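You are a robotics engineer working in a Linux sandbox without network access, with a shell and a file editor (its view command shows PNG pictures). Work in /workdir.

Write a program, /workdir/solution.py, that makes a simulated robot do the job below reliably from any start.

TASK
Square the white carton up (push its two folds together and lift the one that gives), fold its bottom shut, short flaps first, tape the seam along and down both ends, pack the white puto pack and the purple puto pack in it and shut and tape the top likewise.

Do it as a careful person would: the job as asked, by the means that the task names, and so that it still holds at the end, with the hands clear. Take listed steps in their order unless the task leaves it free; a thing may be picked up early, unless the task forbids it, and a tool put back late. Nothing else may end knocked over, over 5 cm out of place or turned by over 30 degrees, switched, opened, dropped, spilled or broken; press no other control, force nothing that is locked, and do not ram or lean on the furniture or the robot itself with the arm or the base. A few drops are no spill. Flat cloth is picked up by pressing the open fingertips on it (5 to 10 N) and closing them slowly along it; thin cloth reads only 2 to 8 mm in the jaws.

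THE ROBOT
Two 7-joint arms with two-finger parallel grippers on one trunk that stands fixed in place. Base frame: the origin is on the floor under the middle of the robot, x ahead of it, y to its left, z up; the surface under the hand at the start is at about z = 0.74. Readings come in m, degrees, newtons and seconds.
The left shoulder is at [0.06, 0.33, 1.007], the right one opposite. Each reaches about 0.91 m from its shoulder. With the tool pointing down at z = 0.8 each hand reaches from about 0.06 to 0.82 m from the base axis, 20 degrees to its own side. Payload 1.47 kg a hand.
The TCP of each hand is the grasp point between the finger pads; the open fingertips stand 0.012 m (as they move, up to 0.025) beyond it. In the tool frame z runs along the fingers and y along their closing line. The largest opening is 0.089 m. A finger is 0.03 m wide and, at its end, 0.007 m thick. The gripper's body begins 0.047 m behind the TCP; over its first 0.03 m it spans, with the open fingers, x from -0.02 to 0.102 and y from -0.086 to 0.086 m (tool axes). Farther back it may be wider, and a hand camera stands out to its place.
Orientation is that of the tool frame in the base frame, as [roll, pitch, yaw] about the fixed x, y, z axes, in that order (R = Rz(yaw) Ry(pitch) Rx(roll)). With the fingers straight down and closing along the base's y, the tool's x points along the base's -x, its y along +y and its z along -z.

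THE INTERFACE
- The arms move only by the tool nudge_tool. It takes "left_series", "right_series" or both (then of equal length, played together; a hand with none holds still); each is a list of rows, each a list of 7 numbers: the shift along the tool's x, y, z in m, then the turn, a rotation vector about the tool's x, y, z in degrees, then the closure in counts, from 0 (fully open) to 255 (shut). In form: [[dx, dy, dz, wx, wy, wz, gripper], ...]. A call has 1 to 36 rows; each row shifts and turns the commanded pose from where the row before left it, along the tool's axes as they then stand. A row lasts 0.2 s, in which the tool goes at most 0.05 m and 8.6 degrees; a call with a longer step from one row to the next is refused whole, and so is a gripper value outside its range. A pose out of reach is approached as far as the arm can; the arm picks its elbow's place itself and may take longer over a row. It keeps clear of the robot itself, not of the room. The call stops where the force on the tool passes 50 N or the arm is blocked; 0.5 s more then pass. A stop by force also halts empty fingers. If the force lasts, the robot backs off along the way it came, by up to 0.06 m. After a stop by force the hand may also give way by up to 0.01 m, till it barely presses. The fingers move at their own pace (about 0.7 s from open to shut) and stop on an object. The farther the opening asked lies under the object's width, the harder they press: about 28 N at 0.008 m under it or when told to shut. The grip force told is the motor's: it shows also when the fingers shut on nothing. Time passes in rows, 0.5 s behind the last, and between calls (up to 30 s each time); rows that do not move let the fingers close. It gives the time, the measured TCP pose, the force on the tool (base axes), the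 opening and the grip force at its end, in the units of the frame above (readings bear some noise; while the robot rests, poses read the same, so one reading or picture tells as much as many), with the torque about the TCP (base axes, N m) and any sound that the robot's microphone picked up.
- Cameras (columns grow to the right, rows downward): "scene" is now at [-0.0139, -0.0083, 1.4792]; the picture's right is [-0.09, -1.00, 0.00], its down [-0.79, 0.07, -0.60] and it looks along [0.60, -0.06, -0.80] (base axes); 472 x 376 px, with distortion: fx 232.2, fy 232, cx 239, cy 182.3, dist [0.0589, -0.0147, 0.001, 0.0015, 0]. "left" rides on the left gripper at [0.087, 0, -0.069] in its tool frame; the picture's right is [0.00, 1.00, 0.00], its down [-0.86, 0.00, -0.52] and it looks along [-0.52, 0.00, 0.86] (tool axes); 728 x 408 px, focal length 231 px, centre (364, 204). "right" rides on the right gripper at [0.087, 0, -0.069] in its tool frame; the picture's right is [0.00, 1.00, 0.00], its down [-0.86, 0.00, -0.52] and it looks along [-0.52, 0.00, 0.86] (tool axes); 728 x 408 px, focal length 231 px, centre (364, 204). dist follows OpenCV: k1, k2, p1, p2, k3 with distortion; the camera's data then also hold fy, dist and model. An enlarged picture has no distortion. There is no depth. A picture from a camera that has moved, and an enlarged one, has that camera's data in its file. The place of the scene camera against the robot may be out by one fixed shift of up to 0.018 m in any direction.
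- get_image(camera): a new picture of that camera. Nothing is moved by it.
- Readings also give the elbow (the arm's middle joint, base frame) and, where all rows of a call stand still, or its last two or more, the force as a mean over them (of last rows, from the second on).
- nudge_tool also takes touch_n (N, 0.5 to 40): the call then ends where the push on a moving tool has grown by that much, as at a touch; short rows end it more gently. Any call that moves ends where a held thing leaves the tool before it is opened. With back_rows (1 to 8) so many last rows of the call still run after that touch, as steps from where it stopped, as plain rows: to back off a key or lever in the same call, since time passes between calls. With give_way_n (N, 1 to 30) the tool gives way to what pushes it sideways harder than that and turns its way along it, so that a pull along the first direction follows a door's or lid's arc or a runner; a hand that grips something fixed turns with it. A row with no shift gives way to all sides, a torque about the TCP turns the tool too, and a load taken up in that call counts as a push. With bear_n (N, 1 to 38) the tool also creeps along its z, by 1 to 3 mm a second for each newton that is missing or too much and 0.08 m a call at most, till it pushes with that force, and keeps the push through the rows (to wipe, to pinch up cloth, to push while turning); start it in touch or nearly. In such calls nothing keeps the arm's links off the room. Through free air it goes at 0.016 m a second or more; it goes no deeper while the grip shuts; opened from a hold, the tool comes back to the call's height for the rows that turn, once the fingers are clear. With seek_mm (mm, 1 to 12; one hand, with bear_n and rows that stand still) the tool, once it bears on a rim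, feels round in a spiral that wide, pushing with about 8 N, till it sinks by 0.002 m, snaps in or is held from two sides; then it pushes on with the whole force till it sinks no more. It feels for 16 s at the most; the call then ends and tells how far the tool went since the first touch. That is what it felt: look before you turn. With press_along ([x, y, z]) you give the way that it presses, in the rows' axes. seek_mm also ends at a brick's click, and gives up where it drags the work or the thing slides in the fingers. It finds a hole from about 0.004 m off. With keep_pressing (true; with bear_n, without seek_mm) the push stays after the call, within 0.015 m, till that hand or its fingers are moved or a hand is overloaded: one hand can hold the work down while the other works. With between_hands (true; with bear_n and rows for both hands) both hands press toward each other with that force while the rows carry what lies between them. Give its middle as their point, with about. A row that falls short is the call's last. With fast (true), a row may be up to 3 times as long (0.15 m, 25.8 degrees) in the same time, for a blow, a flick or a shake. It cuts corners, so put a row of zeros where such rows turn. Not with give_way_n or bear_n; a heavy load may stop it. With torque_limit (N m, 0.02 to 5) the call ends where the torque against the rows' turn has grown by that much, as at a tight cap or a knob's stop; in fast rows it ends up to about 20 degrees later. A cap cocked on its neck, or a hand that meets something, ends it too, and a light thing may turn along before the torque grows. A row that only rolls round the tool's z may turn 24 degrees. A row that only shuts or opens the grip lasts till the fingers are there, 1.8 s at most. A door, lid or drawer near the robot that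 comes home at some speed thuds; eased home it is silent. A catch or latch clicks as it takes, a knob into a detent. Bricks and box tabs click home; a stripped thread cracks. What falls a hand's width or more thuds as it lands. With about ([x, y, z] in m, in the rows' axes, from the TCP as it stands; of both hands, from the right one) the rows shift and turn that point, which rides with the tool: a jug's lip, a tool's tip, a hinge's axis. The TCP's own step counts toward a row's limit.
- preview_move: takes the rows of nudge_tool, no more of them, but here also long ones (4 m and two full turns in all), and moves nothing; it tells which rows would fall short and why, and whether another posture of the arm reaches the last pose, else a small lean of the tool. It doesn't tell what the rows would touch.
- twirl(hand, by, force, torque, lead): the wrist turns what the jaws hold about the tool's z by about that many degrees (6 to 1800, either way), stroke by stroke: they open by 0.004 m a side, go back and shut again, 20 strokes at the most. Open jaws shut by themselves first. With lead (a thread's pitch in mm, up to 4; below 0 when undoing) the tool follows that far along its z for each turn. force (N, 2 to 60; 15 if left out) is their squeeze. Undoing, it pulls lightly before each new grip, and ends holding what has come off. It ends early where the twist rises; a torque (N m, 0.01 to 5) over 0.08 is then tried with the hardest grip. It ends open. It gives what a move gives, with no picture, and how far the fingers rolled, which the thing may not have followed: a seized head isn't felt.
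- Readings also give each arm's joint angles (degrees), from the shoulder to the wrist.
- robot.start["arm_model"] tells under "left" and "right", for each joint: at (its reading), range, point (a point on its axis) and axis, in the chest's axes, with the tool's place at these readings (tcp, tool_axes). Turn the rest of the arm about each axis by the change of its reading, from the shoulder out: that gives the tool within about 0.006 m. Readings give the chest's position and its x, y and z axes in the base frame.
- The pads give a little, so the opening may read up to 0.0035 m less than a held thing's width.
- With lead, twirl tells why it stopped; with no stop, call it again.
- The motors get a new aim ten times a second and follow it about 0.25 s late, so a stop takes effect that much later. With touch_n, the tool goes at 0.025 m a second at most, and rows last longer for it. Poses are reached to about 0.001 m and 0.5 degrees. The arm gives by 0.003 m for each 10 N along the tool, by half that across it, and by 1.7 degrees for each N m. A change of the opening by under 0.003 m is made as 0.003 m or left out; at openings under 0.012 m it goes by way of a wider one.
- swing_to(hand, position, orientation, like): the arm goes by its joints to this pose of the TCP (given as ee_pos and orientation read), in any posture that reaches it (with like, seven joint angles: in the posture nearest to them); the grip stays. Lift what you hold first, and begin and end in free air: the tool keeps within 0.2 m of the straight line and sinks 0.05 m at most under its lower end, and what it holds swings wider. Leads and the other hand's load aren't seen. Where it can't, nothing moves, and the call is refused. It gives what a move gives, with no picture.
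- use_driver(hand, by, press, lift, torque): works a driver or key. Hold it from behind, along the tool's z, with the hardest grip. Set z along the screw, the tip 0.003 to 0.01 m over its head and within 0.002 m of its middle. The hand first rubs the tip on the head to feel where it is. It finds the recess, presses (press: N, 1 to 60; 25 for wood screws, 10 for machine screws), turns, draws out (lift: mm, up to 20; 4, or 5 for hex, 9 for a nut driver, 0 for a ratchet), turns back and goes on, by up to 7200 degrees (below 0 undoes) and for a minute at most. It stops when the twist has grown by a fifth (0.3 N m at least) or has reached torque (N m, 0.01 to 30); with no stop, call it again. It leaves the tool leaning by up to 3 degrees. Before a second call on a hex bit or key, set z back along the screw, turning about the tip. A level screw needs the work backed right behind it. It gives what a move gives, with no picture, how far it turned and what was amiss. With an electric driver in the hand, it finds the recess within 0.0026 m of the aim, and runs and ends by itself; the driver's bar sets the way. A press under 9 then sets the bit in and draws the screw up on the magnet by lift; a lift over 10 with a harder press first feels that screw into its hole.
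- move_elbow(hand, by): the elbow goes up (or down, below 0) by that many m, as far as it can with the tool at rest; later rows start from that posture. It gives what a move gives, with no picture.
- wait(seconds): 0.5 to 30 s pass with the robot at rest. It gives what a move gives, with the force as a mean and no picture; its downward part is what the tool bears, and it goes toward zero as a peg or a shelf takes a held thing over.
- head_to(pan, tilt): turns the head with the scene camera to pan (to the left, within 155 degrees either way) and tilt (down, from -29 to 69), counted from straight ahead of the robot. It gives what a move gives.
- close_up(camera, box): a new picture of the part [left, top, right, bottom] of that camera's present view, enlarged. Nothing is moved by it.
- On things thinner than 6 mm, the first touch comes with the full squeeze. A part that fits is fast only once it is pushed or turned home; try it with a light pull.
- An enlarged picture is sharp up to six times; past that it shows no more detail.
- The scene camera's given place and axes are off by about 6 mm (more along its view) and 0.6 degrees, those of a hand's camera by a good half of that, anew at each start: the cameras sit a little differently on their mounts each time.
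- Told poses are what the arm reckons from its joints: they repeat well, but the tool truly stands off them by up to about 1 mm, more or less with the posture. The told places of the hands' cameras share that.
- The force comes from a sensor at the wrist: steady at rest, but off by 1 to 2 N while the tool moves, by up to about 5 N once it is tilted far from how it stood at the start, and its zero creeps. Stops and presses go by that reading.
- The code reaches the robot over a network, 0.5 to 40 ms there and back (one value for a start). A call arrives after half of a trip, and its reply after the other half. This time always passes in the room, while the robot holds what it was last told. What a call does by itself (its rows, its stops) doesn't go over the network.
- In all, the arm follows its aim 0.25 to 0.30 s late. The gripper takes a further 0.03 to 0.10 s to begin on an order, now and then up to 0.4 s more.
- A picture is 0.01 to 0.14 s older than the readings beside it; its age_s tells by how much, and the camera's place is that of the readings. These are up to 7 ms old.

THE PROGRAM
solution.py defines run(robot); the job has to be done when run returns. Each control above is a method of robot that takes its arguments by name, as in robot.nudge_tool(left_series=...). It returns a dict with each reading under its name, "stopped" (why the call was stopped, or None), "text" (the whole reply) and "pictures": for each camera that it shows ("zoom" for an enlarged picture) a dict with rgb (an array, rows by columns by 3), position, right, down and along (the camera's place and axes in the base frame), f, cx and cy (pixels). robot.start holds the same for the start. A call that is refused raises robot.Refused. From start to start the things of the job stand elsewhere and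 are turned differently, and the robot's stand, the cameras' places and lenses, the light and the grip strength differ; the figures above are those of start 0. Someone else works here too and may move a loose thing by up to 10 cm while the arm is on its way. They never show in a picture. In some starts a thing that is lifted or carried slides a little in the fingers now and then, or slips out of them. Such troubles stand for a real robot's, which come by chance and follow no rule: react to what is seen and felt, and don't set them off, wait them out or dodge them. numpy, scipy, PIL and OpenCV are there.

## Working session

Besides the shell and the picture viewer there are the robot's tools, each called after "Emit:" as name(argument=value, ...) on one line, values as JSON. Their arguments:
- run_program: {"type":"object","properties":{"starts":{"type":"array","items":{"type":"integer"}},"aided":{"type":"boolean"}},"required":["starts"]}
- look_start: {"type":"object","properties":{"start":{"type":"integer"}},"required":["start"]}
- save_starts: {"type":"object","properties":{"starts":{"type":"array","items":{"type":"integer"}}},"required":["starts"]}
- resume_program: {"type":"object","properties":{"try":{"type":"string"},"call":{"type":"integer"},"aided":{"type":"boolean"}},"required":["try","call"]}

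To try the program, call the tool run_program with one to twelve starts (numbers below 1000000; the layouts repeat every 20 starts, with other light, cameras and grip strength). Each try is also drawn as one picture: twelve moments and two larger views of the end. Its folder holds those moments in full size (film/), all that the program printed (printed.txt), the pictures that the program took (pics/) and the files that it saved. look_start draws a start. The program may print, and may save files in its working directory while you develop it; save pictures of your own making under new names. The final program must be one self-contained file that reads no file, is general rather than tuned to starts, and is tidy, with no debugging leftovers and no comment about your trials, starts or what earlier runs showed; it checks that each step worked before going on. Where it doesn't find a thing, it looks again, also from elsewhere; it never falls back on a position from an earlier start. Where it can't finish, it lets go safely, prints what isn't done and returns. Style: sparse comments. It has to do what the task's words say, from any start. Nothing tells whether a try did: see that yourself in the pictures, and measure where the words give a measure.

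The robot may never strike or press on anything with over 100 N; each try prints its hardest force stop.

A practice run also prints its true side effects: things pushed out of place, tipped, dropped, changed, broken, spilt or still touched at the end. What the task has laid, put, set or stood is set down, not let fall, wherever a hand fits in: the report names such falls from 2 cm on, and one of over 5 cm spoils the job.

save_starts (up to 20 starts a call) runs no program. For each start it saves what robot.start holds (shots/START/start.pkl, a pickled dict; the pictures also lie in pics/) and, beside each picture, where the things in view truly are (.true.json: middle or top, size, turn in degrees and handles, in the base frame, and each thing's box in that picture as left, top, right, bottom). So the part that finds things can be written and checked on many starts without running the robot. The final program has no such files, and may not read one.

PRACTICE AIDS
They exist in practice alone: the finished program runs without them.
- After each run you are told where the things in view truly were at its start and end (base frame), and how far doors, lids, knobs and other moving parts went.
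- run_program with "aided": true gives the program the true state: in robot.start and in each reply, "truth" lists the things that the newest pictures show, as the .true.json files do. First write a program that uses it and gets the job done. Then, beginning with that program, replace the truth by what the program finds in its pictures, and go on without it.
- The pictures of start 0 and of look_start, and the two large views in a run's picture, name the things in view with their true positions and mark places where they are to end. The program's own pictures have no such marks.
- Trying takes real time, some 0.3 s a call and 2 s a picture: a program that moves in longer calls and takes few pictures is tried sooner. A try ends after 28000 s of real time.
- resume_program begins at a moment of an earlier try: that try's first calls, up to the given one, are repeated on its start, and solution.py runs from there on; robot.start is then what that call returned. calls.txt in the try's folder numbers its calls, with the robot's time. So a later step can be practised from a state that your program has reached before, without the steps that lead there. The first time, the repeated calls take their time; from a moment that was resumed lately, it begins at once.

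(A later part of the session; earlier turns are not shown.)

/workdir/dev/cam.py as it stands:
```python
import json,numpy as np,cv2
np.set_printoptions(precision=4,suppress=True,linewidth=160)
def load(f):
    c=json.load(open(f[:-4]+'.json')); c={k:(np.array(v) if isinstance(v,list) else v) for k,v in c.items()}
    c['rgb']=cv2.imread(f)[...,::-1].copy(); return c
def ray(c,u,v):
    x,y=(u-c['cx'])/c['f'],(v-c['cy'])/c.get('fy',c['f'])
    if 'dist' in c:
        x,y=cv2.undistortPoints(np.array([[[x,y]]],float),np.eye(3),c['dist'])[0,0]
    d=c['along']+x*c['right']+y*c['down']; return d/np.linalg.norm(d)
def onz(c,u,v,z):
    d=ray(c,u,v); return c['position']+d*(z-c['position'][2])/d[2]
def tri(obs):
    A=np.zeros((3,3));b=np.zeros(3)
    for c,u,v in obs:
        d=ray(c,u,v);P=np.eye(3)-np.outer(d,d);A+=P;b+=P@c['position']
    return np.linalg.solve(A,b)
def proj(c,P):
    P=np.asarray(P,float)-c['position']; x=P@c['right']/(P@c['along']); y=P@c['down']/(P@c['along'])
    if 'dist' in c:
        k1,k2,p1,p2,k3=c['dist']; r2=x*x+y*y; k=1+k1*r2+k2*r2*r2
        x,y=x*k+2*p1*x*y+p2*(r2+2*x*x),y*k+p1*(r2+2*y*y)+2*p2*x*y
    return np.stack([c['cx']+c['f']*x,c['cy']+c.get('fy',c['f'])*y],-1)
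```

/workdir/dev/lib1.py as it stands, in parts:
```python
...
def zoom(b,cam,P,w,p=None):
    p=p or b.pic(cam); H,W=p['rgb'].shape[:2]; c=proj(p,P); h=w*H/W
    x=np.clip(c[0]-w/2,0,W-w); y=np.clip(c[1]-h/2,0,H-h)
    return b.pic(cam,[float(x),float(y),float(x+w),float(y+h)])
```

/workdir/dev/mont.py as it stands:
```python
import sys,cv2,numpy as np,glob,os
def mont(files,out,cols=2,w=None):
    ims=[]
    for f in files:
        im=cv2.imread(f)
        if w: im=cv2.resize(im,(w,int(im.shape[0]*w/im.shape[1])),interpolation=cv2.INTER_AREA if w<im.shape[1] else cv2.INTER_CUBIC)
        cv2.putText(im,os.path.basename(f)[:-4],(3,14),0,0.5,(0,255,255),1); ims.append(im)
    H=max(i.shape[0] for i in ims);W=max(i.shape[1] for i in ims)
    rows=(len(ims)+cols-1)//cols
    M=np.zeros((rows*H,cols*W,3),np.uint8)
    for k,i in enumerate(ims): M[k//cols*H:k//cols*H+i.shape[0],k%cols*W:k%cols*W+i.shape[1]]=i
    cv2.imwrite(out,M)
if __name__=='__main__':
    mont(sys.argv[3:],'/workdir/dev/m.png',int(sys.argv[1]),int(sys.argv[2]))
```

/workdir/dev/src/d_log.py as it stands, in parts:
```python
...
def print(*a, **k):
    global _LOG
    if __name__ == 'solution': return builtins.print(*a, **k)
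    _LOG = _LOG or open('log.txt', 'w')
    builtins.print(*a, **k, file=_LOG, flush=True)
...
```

```bash
cd /workdir; grep -a "RES\|Error\|Trouble" $(ls -d runs/* | tail -1)/log.txt | cut -c5-150 | sed 's/np.float64//g; s/the other arm//'
```

```text
upright 0.44 -0.16 0 | 50 54 0.05 -0.2 [-21, 96, 94, 85, -45, 73, -73] room 15 20 margin (0.025, ' ')
upright 0.44 -0.16 0 | 57 54 0.04 -0.2 [-24, 97, 94, 92, -49, 66, -65] room 15 18 margin (0.035, ' ')
upright 0.44 -0.16 0 | 57 60 0.04 -0.4 [-24, 107, 100, 90, -54, 70, -65] room 15 8 margin free
upright 0.44 -0.16 0 | 65 54 0.01 -0.4 [-22, 107, 100, 95, -66, 64, -51] room 15 8 margin (0.08, ' ')
upright 0.44 -0.16 0 | 65 54 0.04 -0.4 [-28, 104, 97, 99, -62, 63, -53] room 15 8 margin (0.075, ' ')
upright 0.44 -0.16 0 | 57 46 0.04 -0.4 [-21, 103, 104, 91, -66, 77, -56] room 15 12 margin (0.065, ' ')
upright 0.44 -0.16 6 | 50 54 0.05 -0.2 [-22, 96, 94, 87, -46, 73, -72] room 18 19 margin (0.01, ' ')
upright 0.44 -0.16 6 | 57 54 0.04 -0.2 [-25, 97, 94, 93, -50, 66, -65] room 18 18 margin (0.015, ' ')
upright 0.44 -0.16 6 | 57 60 0.04 -0.4 [-26, 107, 100, 92, -54, 69, -65] room 18 8 margin (0.03, ' ')
upright 0.44 -0.16 6 | 65 54 0.01 -0.4 [-23, 107, 100, 96, -66, 64, -51] room 18 7 margin (0.025, ' ')
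upright 0.44 -0.16 6 | 65 54 0.04 -0.4 [-29, 104, 97, 101, -62, 62, -53] room 18 7 margin (0.03, ' ')
upright 0.44 -0.16 6 | 57 46 0.04 -0.4 [-22, 104, 104, 92, -66, 77, -56] room 18 12 margin (0.015, ' ')
upright 0.44 -0.16 -6 | 50 54 0.05 -0.2 [-20, 95, 94, 83, -45, 74, -73] room 12 20 margin (0.045, ' ')
upright 0.44 -0.16 -6 | 57 54 0.04 -0.2 [-23, 97, 94, 90, -49, 66, -66] room 12 18 margin (0.035, ' ')
upright 0.44 -0.16 -6 | 57 60 0.04 -0.4 [-23, 107, 100, 89, -54, 70, -66] room 12 8 margin (0.06, ' ')
upright 0.44 -0.16 -6 | 65 54 0.01 -0.4 [-22, 107, 101, 94, -66, 64, -51] room 12 8 margin (0.0, ' ')
upright 0.44 -0.16 -6 | 65 54 0.04 -0.4 [-27, 104, 98, 98, -62, 63, -53] room 12 8 margin (0.03, ' ')
upright 0.44 -0.16 -6 | 57 46 0.04 -0.4 [-20, 103, 104, 89, -65, 77, -57] room 12 13 margin (0.02, ' ')
upright 0.5 -0.14 0 | 50 54 0.05 -0.2 [-15, 93, 94, 67, -41, 82, -81] room 18 23 margin (0.025, ' ')
upright 0.5 -0.14 0 | 57 54 0.04 -0.2 [-19, 94, 93, 76, -43, 73, -74] room 18 21 margin (0.03, ' ')
upright 0.5 -0.14 0 | 57 60 0.04 -0.4 [-19, 104, 103, 74, -51, 77, -73] room 18 12 margin (0.055, ' ')
upright 0.5 -0.14 0 | 65 54 0.01 -0.4 [-19, 105, 104, 82, -62, 70, -59] room 18 11 margin (0.015, ' ')
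upright 0.5 -0.14 0 | 65 54 0.04 -0.4 [-24, 106, 103, 86, -62, 71, -60] room 18 11 margin (0.045, ' ')
upright 0.5 -0.14 0 | 57 46 0.04 -0.4 [-17, 99, 103, 77, -60, 80, -65] room 18 16 margin (0.015, ' ')
inverted 0.44 -0.16 0 | 50 54 0.05 -0.2 [-20, 88, 97, 83, -39, 76, -70] room 23 27 margin free
inverted 0.44 -0.16 0 | 57 54 0.04 -0.2 [-23, 89, 97, 90, -43, 68, -63] room 23 26 margin free
inverted 0.44 -0.16 0 | 57 60 0.04 -0.4 [-23, 100, 104, 90, -49, 71, -62] room 23 15 margin free
inverted 0.44 -0.16 0 | 65 54 0.01 -0.4 [-21, 99, 104, 94, -60, 66, -48] room 23 16 margin free
inverted 0.44 -0.16 0 | 65 54 0.04 -0.4 [-27, 97, 102, 98, -56, 65, -50] room 23 15 margin free
inverted 0.44 -0.16 0 | 57 46 0.04 -0.4 [-20, 94, 106, 88, -57, 78, -54] room 23 21 margin (0.08, ' ')
inverted 0.5 -0.14 0 | 50 54 0.05 -0.2 [-14, 86, 96, 64, -36, 85, -78] room 24 30 margin (0.025, ' ')
inverted 0.5 -0.14 0 | 57 54 0.04 -0.2 [-19, 87, 97, 74, -39, 76, -70] room 24 28 margin (0.035, ' ')
inverted 0.5 -0.14 0 | 57 60 0.04 -0.4 [-18, 99, 108, 74, -49, 81, -68] room 24 19 margin (0.05, ' ')
inverted 0.5 -0.14 0 | 65 54 0.01 -0.4 [-17, 99, 108, 80, -59, 74, -55] room 24 19 margin (0.03, ' ')
inverted 0.5 -0.14 0 | 65 54 0.04 -0.4 [-22, 99, 108, 84, -58, 75, -56] room 24 18 margin (0.055, ' ')
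inverted 0.5 -0.14 0 | 57 46 0.04 -0.4 [-15, 92, 107, 73, -56, 85, -63] room 24 24 margin (0.015, ' ')
```

```bash
cd /workdir; python3 - <<'E'
import sys,glob; sys.path.insert(0,'dev')
from cam import *
c=load(glob.glob('runs/053_start6/pics/*zoom.png')[0]); k=c['rgb'].shape[1]/500; print(c['rgb'].shape,k)
p=onz(c,353*k,326*k,.9165); print(p)
for d in (0,.03,.04,.05,.06,.07): print(d,proj(c,p-[0,0,d])/k)
E
```

```text
(376, 472, 3) 0.944
[0.4216 0.013  0.9165]
0 [353.0138 325.8886]
0.03 [349.5404 359.3675]
0.04 [348.4308 370.0625]
0.05 [347.344  380.5372]
0.06 [346.2794 390.7982]
0.07 [345.2363 400.8521]
```

```bash
cd /workdir
grep -a "pack" runs/049_start14/log.txt | sed 's/ q\[[^]]*\]//; s/\b0\./\./g' | cut -c1-140; python3 - <<'E'
import json,glob
for f in sorted(glob.glob('runs/049_start14/pics/*.true.json'))[:12]:
    T={t['name']:t for t in json.load(open(f))['things']}
    print(f[-22:],[(n[:6],T[n]['centre'],T[n]['yaw']) for n in T if 'puto' in n])
E
ls runs/049_start14/pics | head -12
```

```text
28 take_pack:367 l[.389 .118 .94 ] F[.2 .4 .2]  
30 take_pack:372 l[.389 .118 .77 ] F[-.1 .1 0 ]  
31 take_pack:373 l[.389 .117 .772] F[.2 -.5 1 ]  
35 clear_packs:383 l[.37 .48 .777] F[.2 .5 -.9]  
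36 clear_packs:384 l[.37 .479 .773] F[.1 .1 -.6] row 4 (left hand): touch 
38 clear_packs:385 l[.37 .479 .772] F[-.2 .2 .1]  
39 clear_packs:386 l[.37 .48 .912] F[-.2 .1 -.1]  
42 take_pack:367 l[.503 -.014 .94 ] F[-.3 0 .5]  
44 take_pack:372 l[.502 -.014 .771] F[-.3 0 .1]  
45 take_pack:373 l[.502 -.013 .772] F[-.2 -.4 -.1]  
50 clear_packs:383 l[.37 .341 .78 ] F[-1 .9 4.2] e[-0 1 3]  
50 clear_packs:384 l[.37 .341 .78 ] F[.2 .2 -.7] row 1 (left hand): touch 
52 clear_packs:385 l[.37 .341 .78 ] F[-.2 .2 .2]  
54 clear_packs:386 l[.369 .34 .921] F[-.2 .3 0 ]  
    j.survey(); home=j.slide_gun(j.stand); j.clear_packs(); j.slide_flat(); j.square(); j.look('lying'); j.tip_over('inverted'); j.shut('inv
000_left.json
000_left.png
000_right.json
000_right.png
000_scene.json
000_scene.png
005_scene.json
005_scene.png
006_left.json
006_left.png
007_right.json
007_right.png
```

```bash
cd /workdir; ls runs/041_start6/pics/*.png | sed 's/.*\///; s/.png//' | tr '\n' ' '; P=runs/041_start6/pics; f=$(ls $P/*_left.png | sed -n '2p;8p;9p;11p;12p;17p'); python3 dev/mont.py 2 728 $f
```

```text
000_left 000_right 000_scene 006_scene 007_left 008_right 010_left 011_left 022_left 023_left 067_left 068_right 069_scene 082_left 083_right 084_scene 094_left 095_right 096_scene 104_zoom 108_zoom 115_left 116_right 117_scene 124_zoom 131_left 132_right 133_scene 136_right 151_zoom 159_zoom 163_zoom 176_left 177_right 178_scene 189_left 190_right 191_scene 202_left 203_right 204_scene 206_left 208_left 215_zoom 221_left 222_right 223_scene 225_left 226_left 233_zoom 238_left 239_right 240_scene 249_left 250_right 251_scene 258_zoom 262_zoom 268_left 269_right 270_scene 276_zoom 283_left 284_right 285_scene 288_right 302_zoom 
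```

View /workdir/dev/m.png

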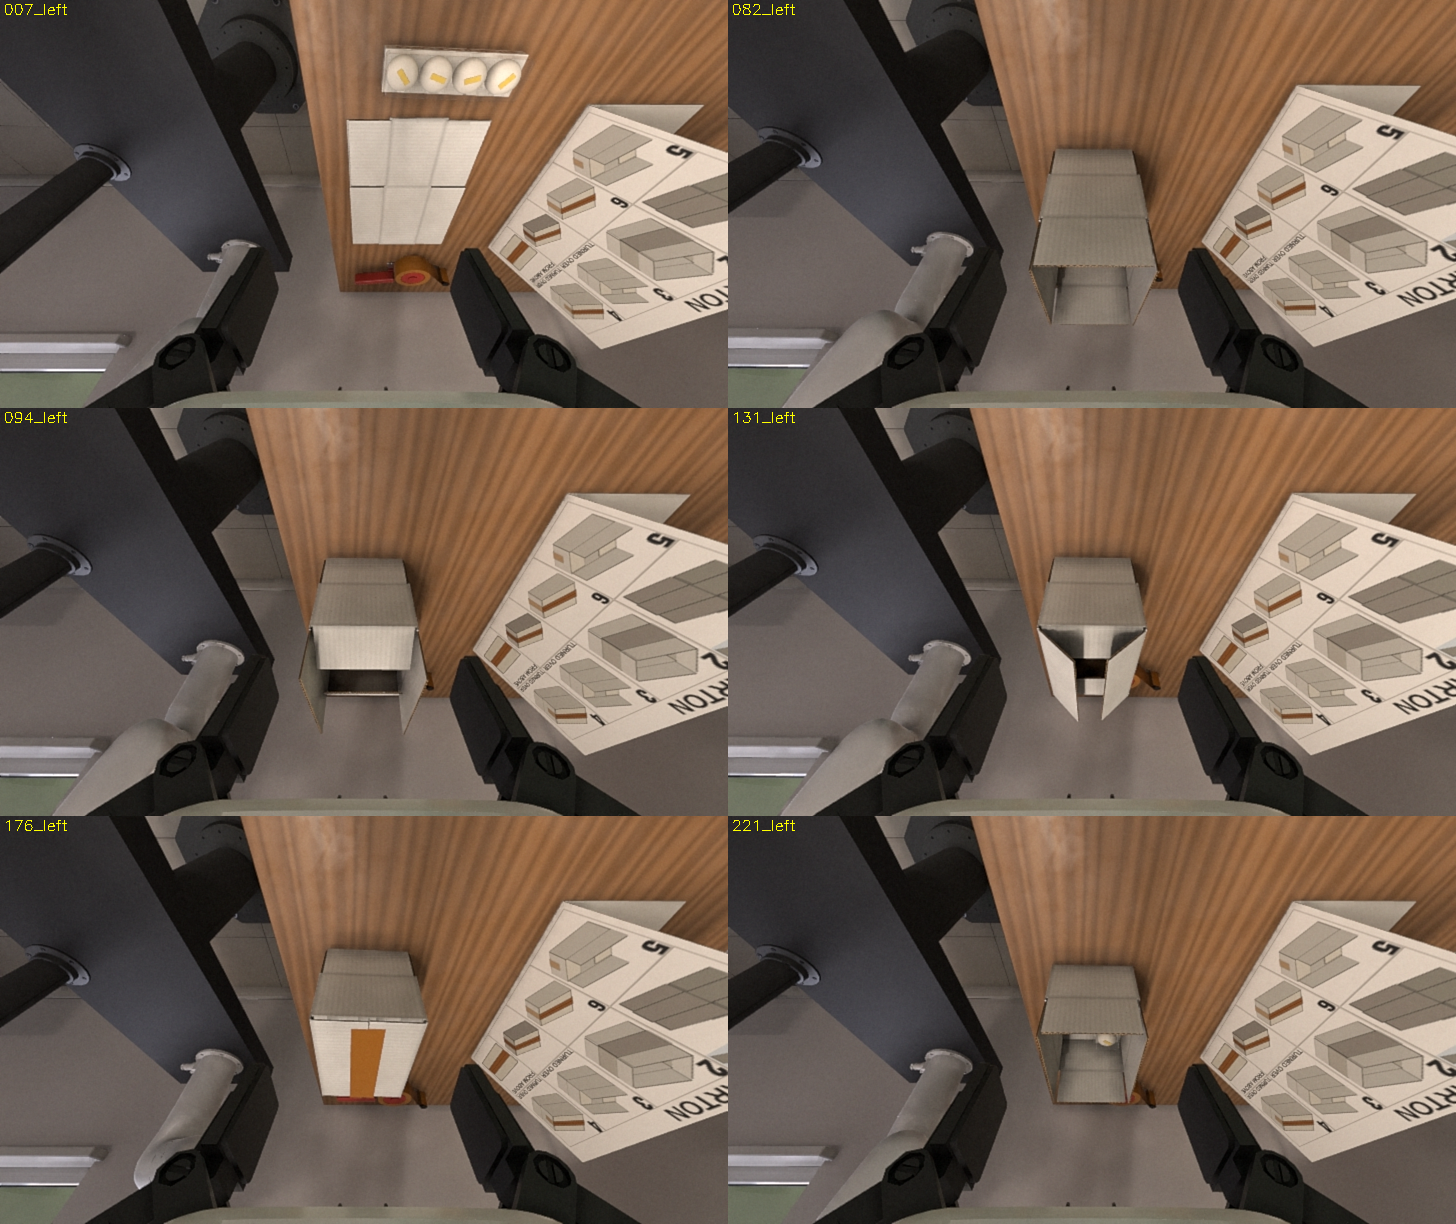

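```bash
cd /workdir; df -h . | tail -1; cat runs/049_start14/printed.txt | head; ls runs/049_start14/film | head -20; python3 dev/mont.py 4 400 $(ls runs/049_start14/pics/*_scene.png | head -8)
```

```text
/dev/vda        252G  1.9G   80G   3% /
FAILED Trouble('the right arm fell short of its aim') ['shut:675', 'tape_second_end:656', 'go:196', 'w:718', 'move:183']
00_0s.png
01_15s.png
02_42s.png
03_63s.png
04_79s.png
05_111s.png
06_133s.png
07_171s.png
08_198s.png
09_228s.png
10_272s.png
11_316s.png
```

View /workdir/dev/m.png

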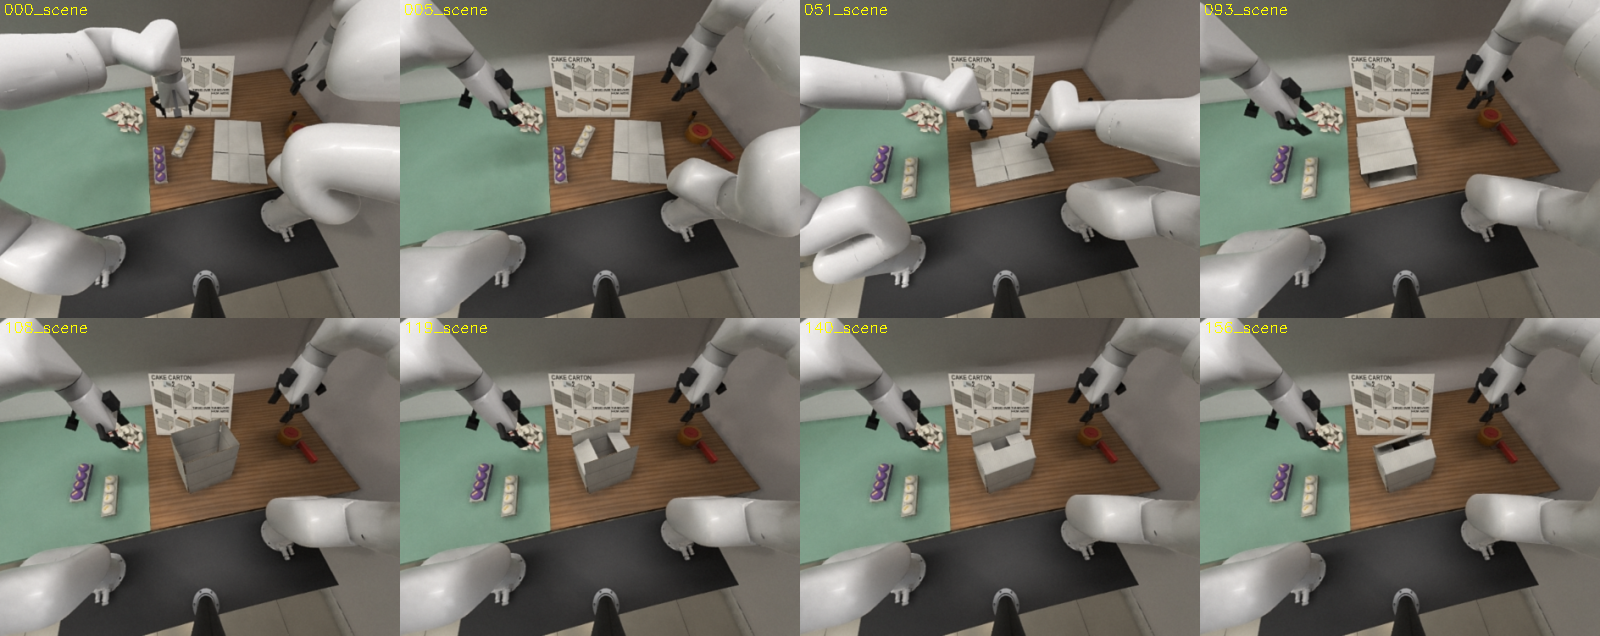

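```bash
cd /workdir; P=runs/041_start6/pics; python3 dev/mont.py 2 728 $P/011_left.png $P/023_left.png $P/136_right.png $P/226_left.png $P/008_right.png $P/068_right.png
```

```text
(no output)
```

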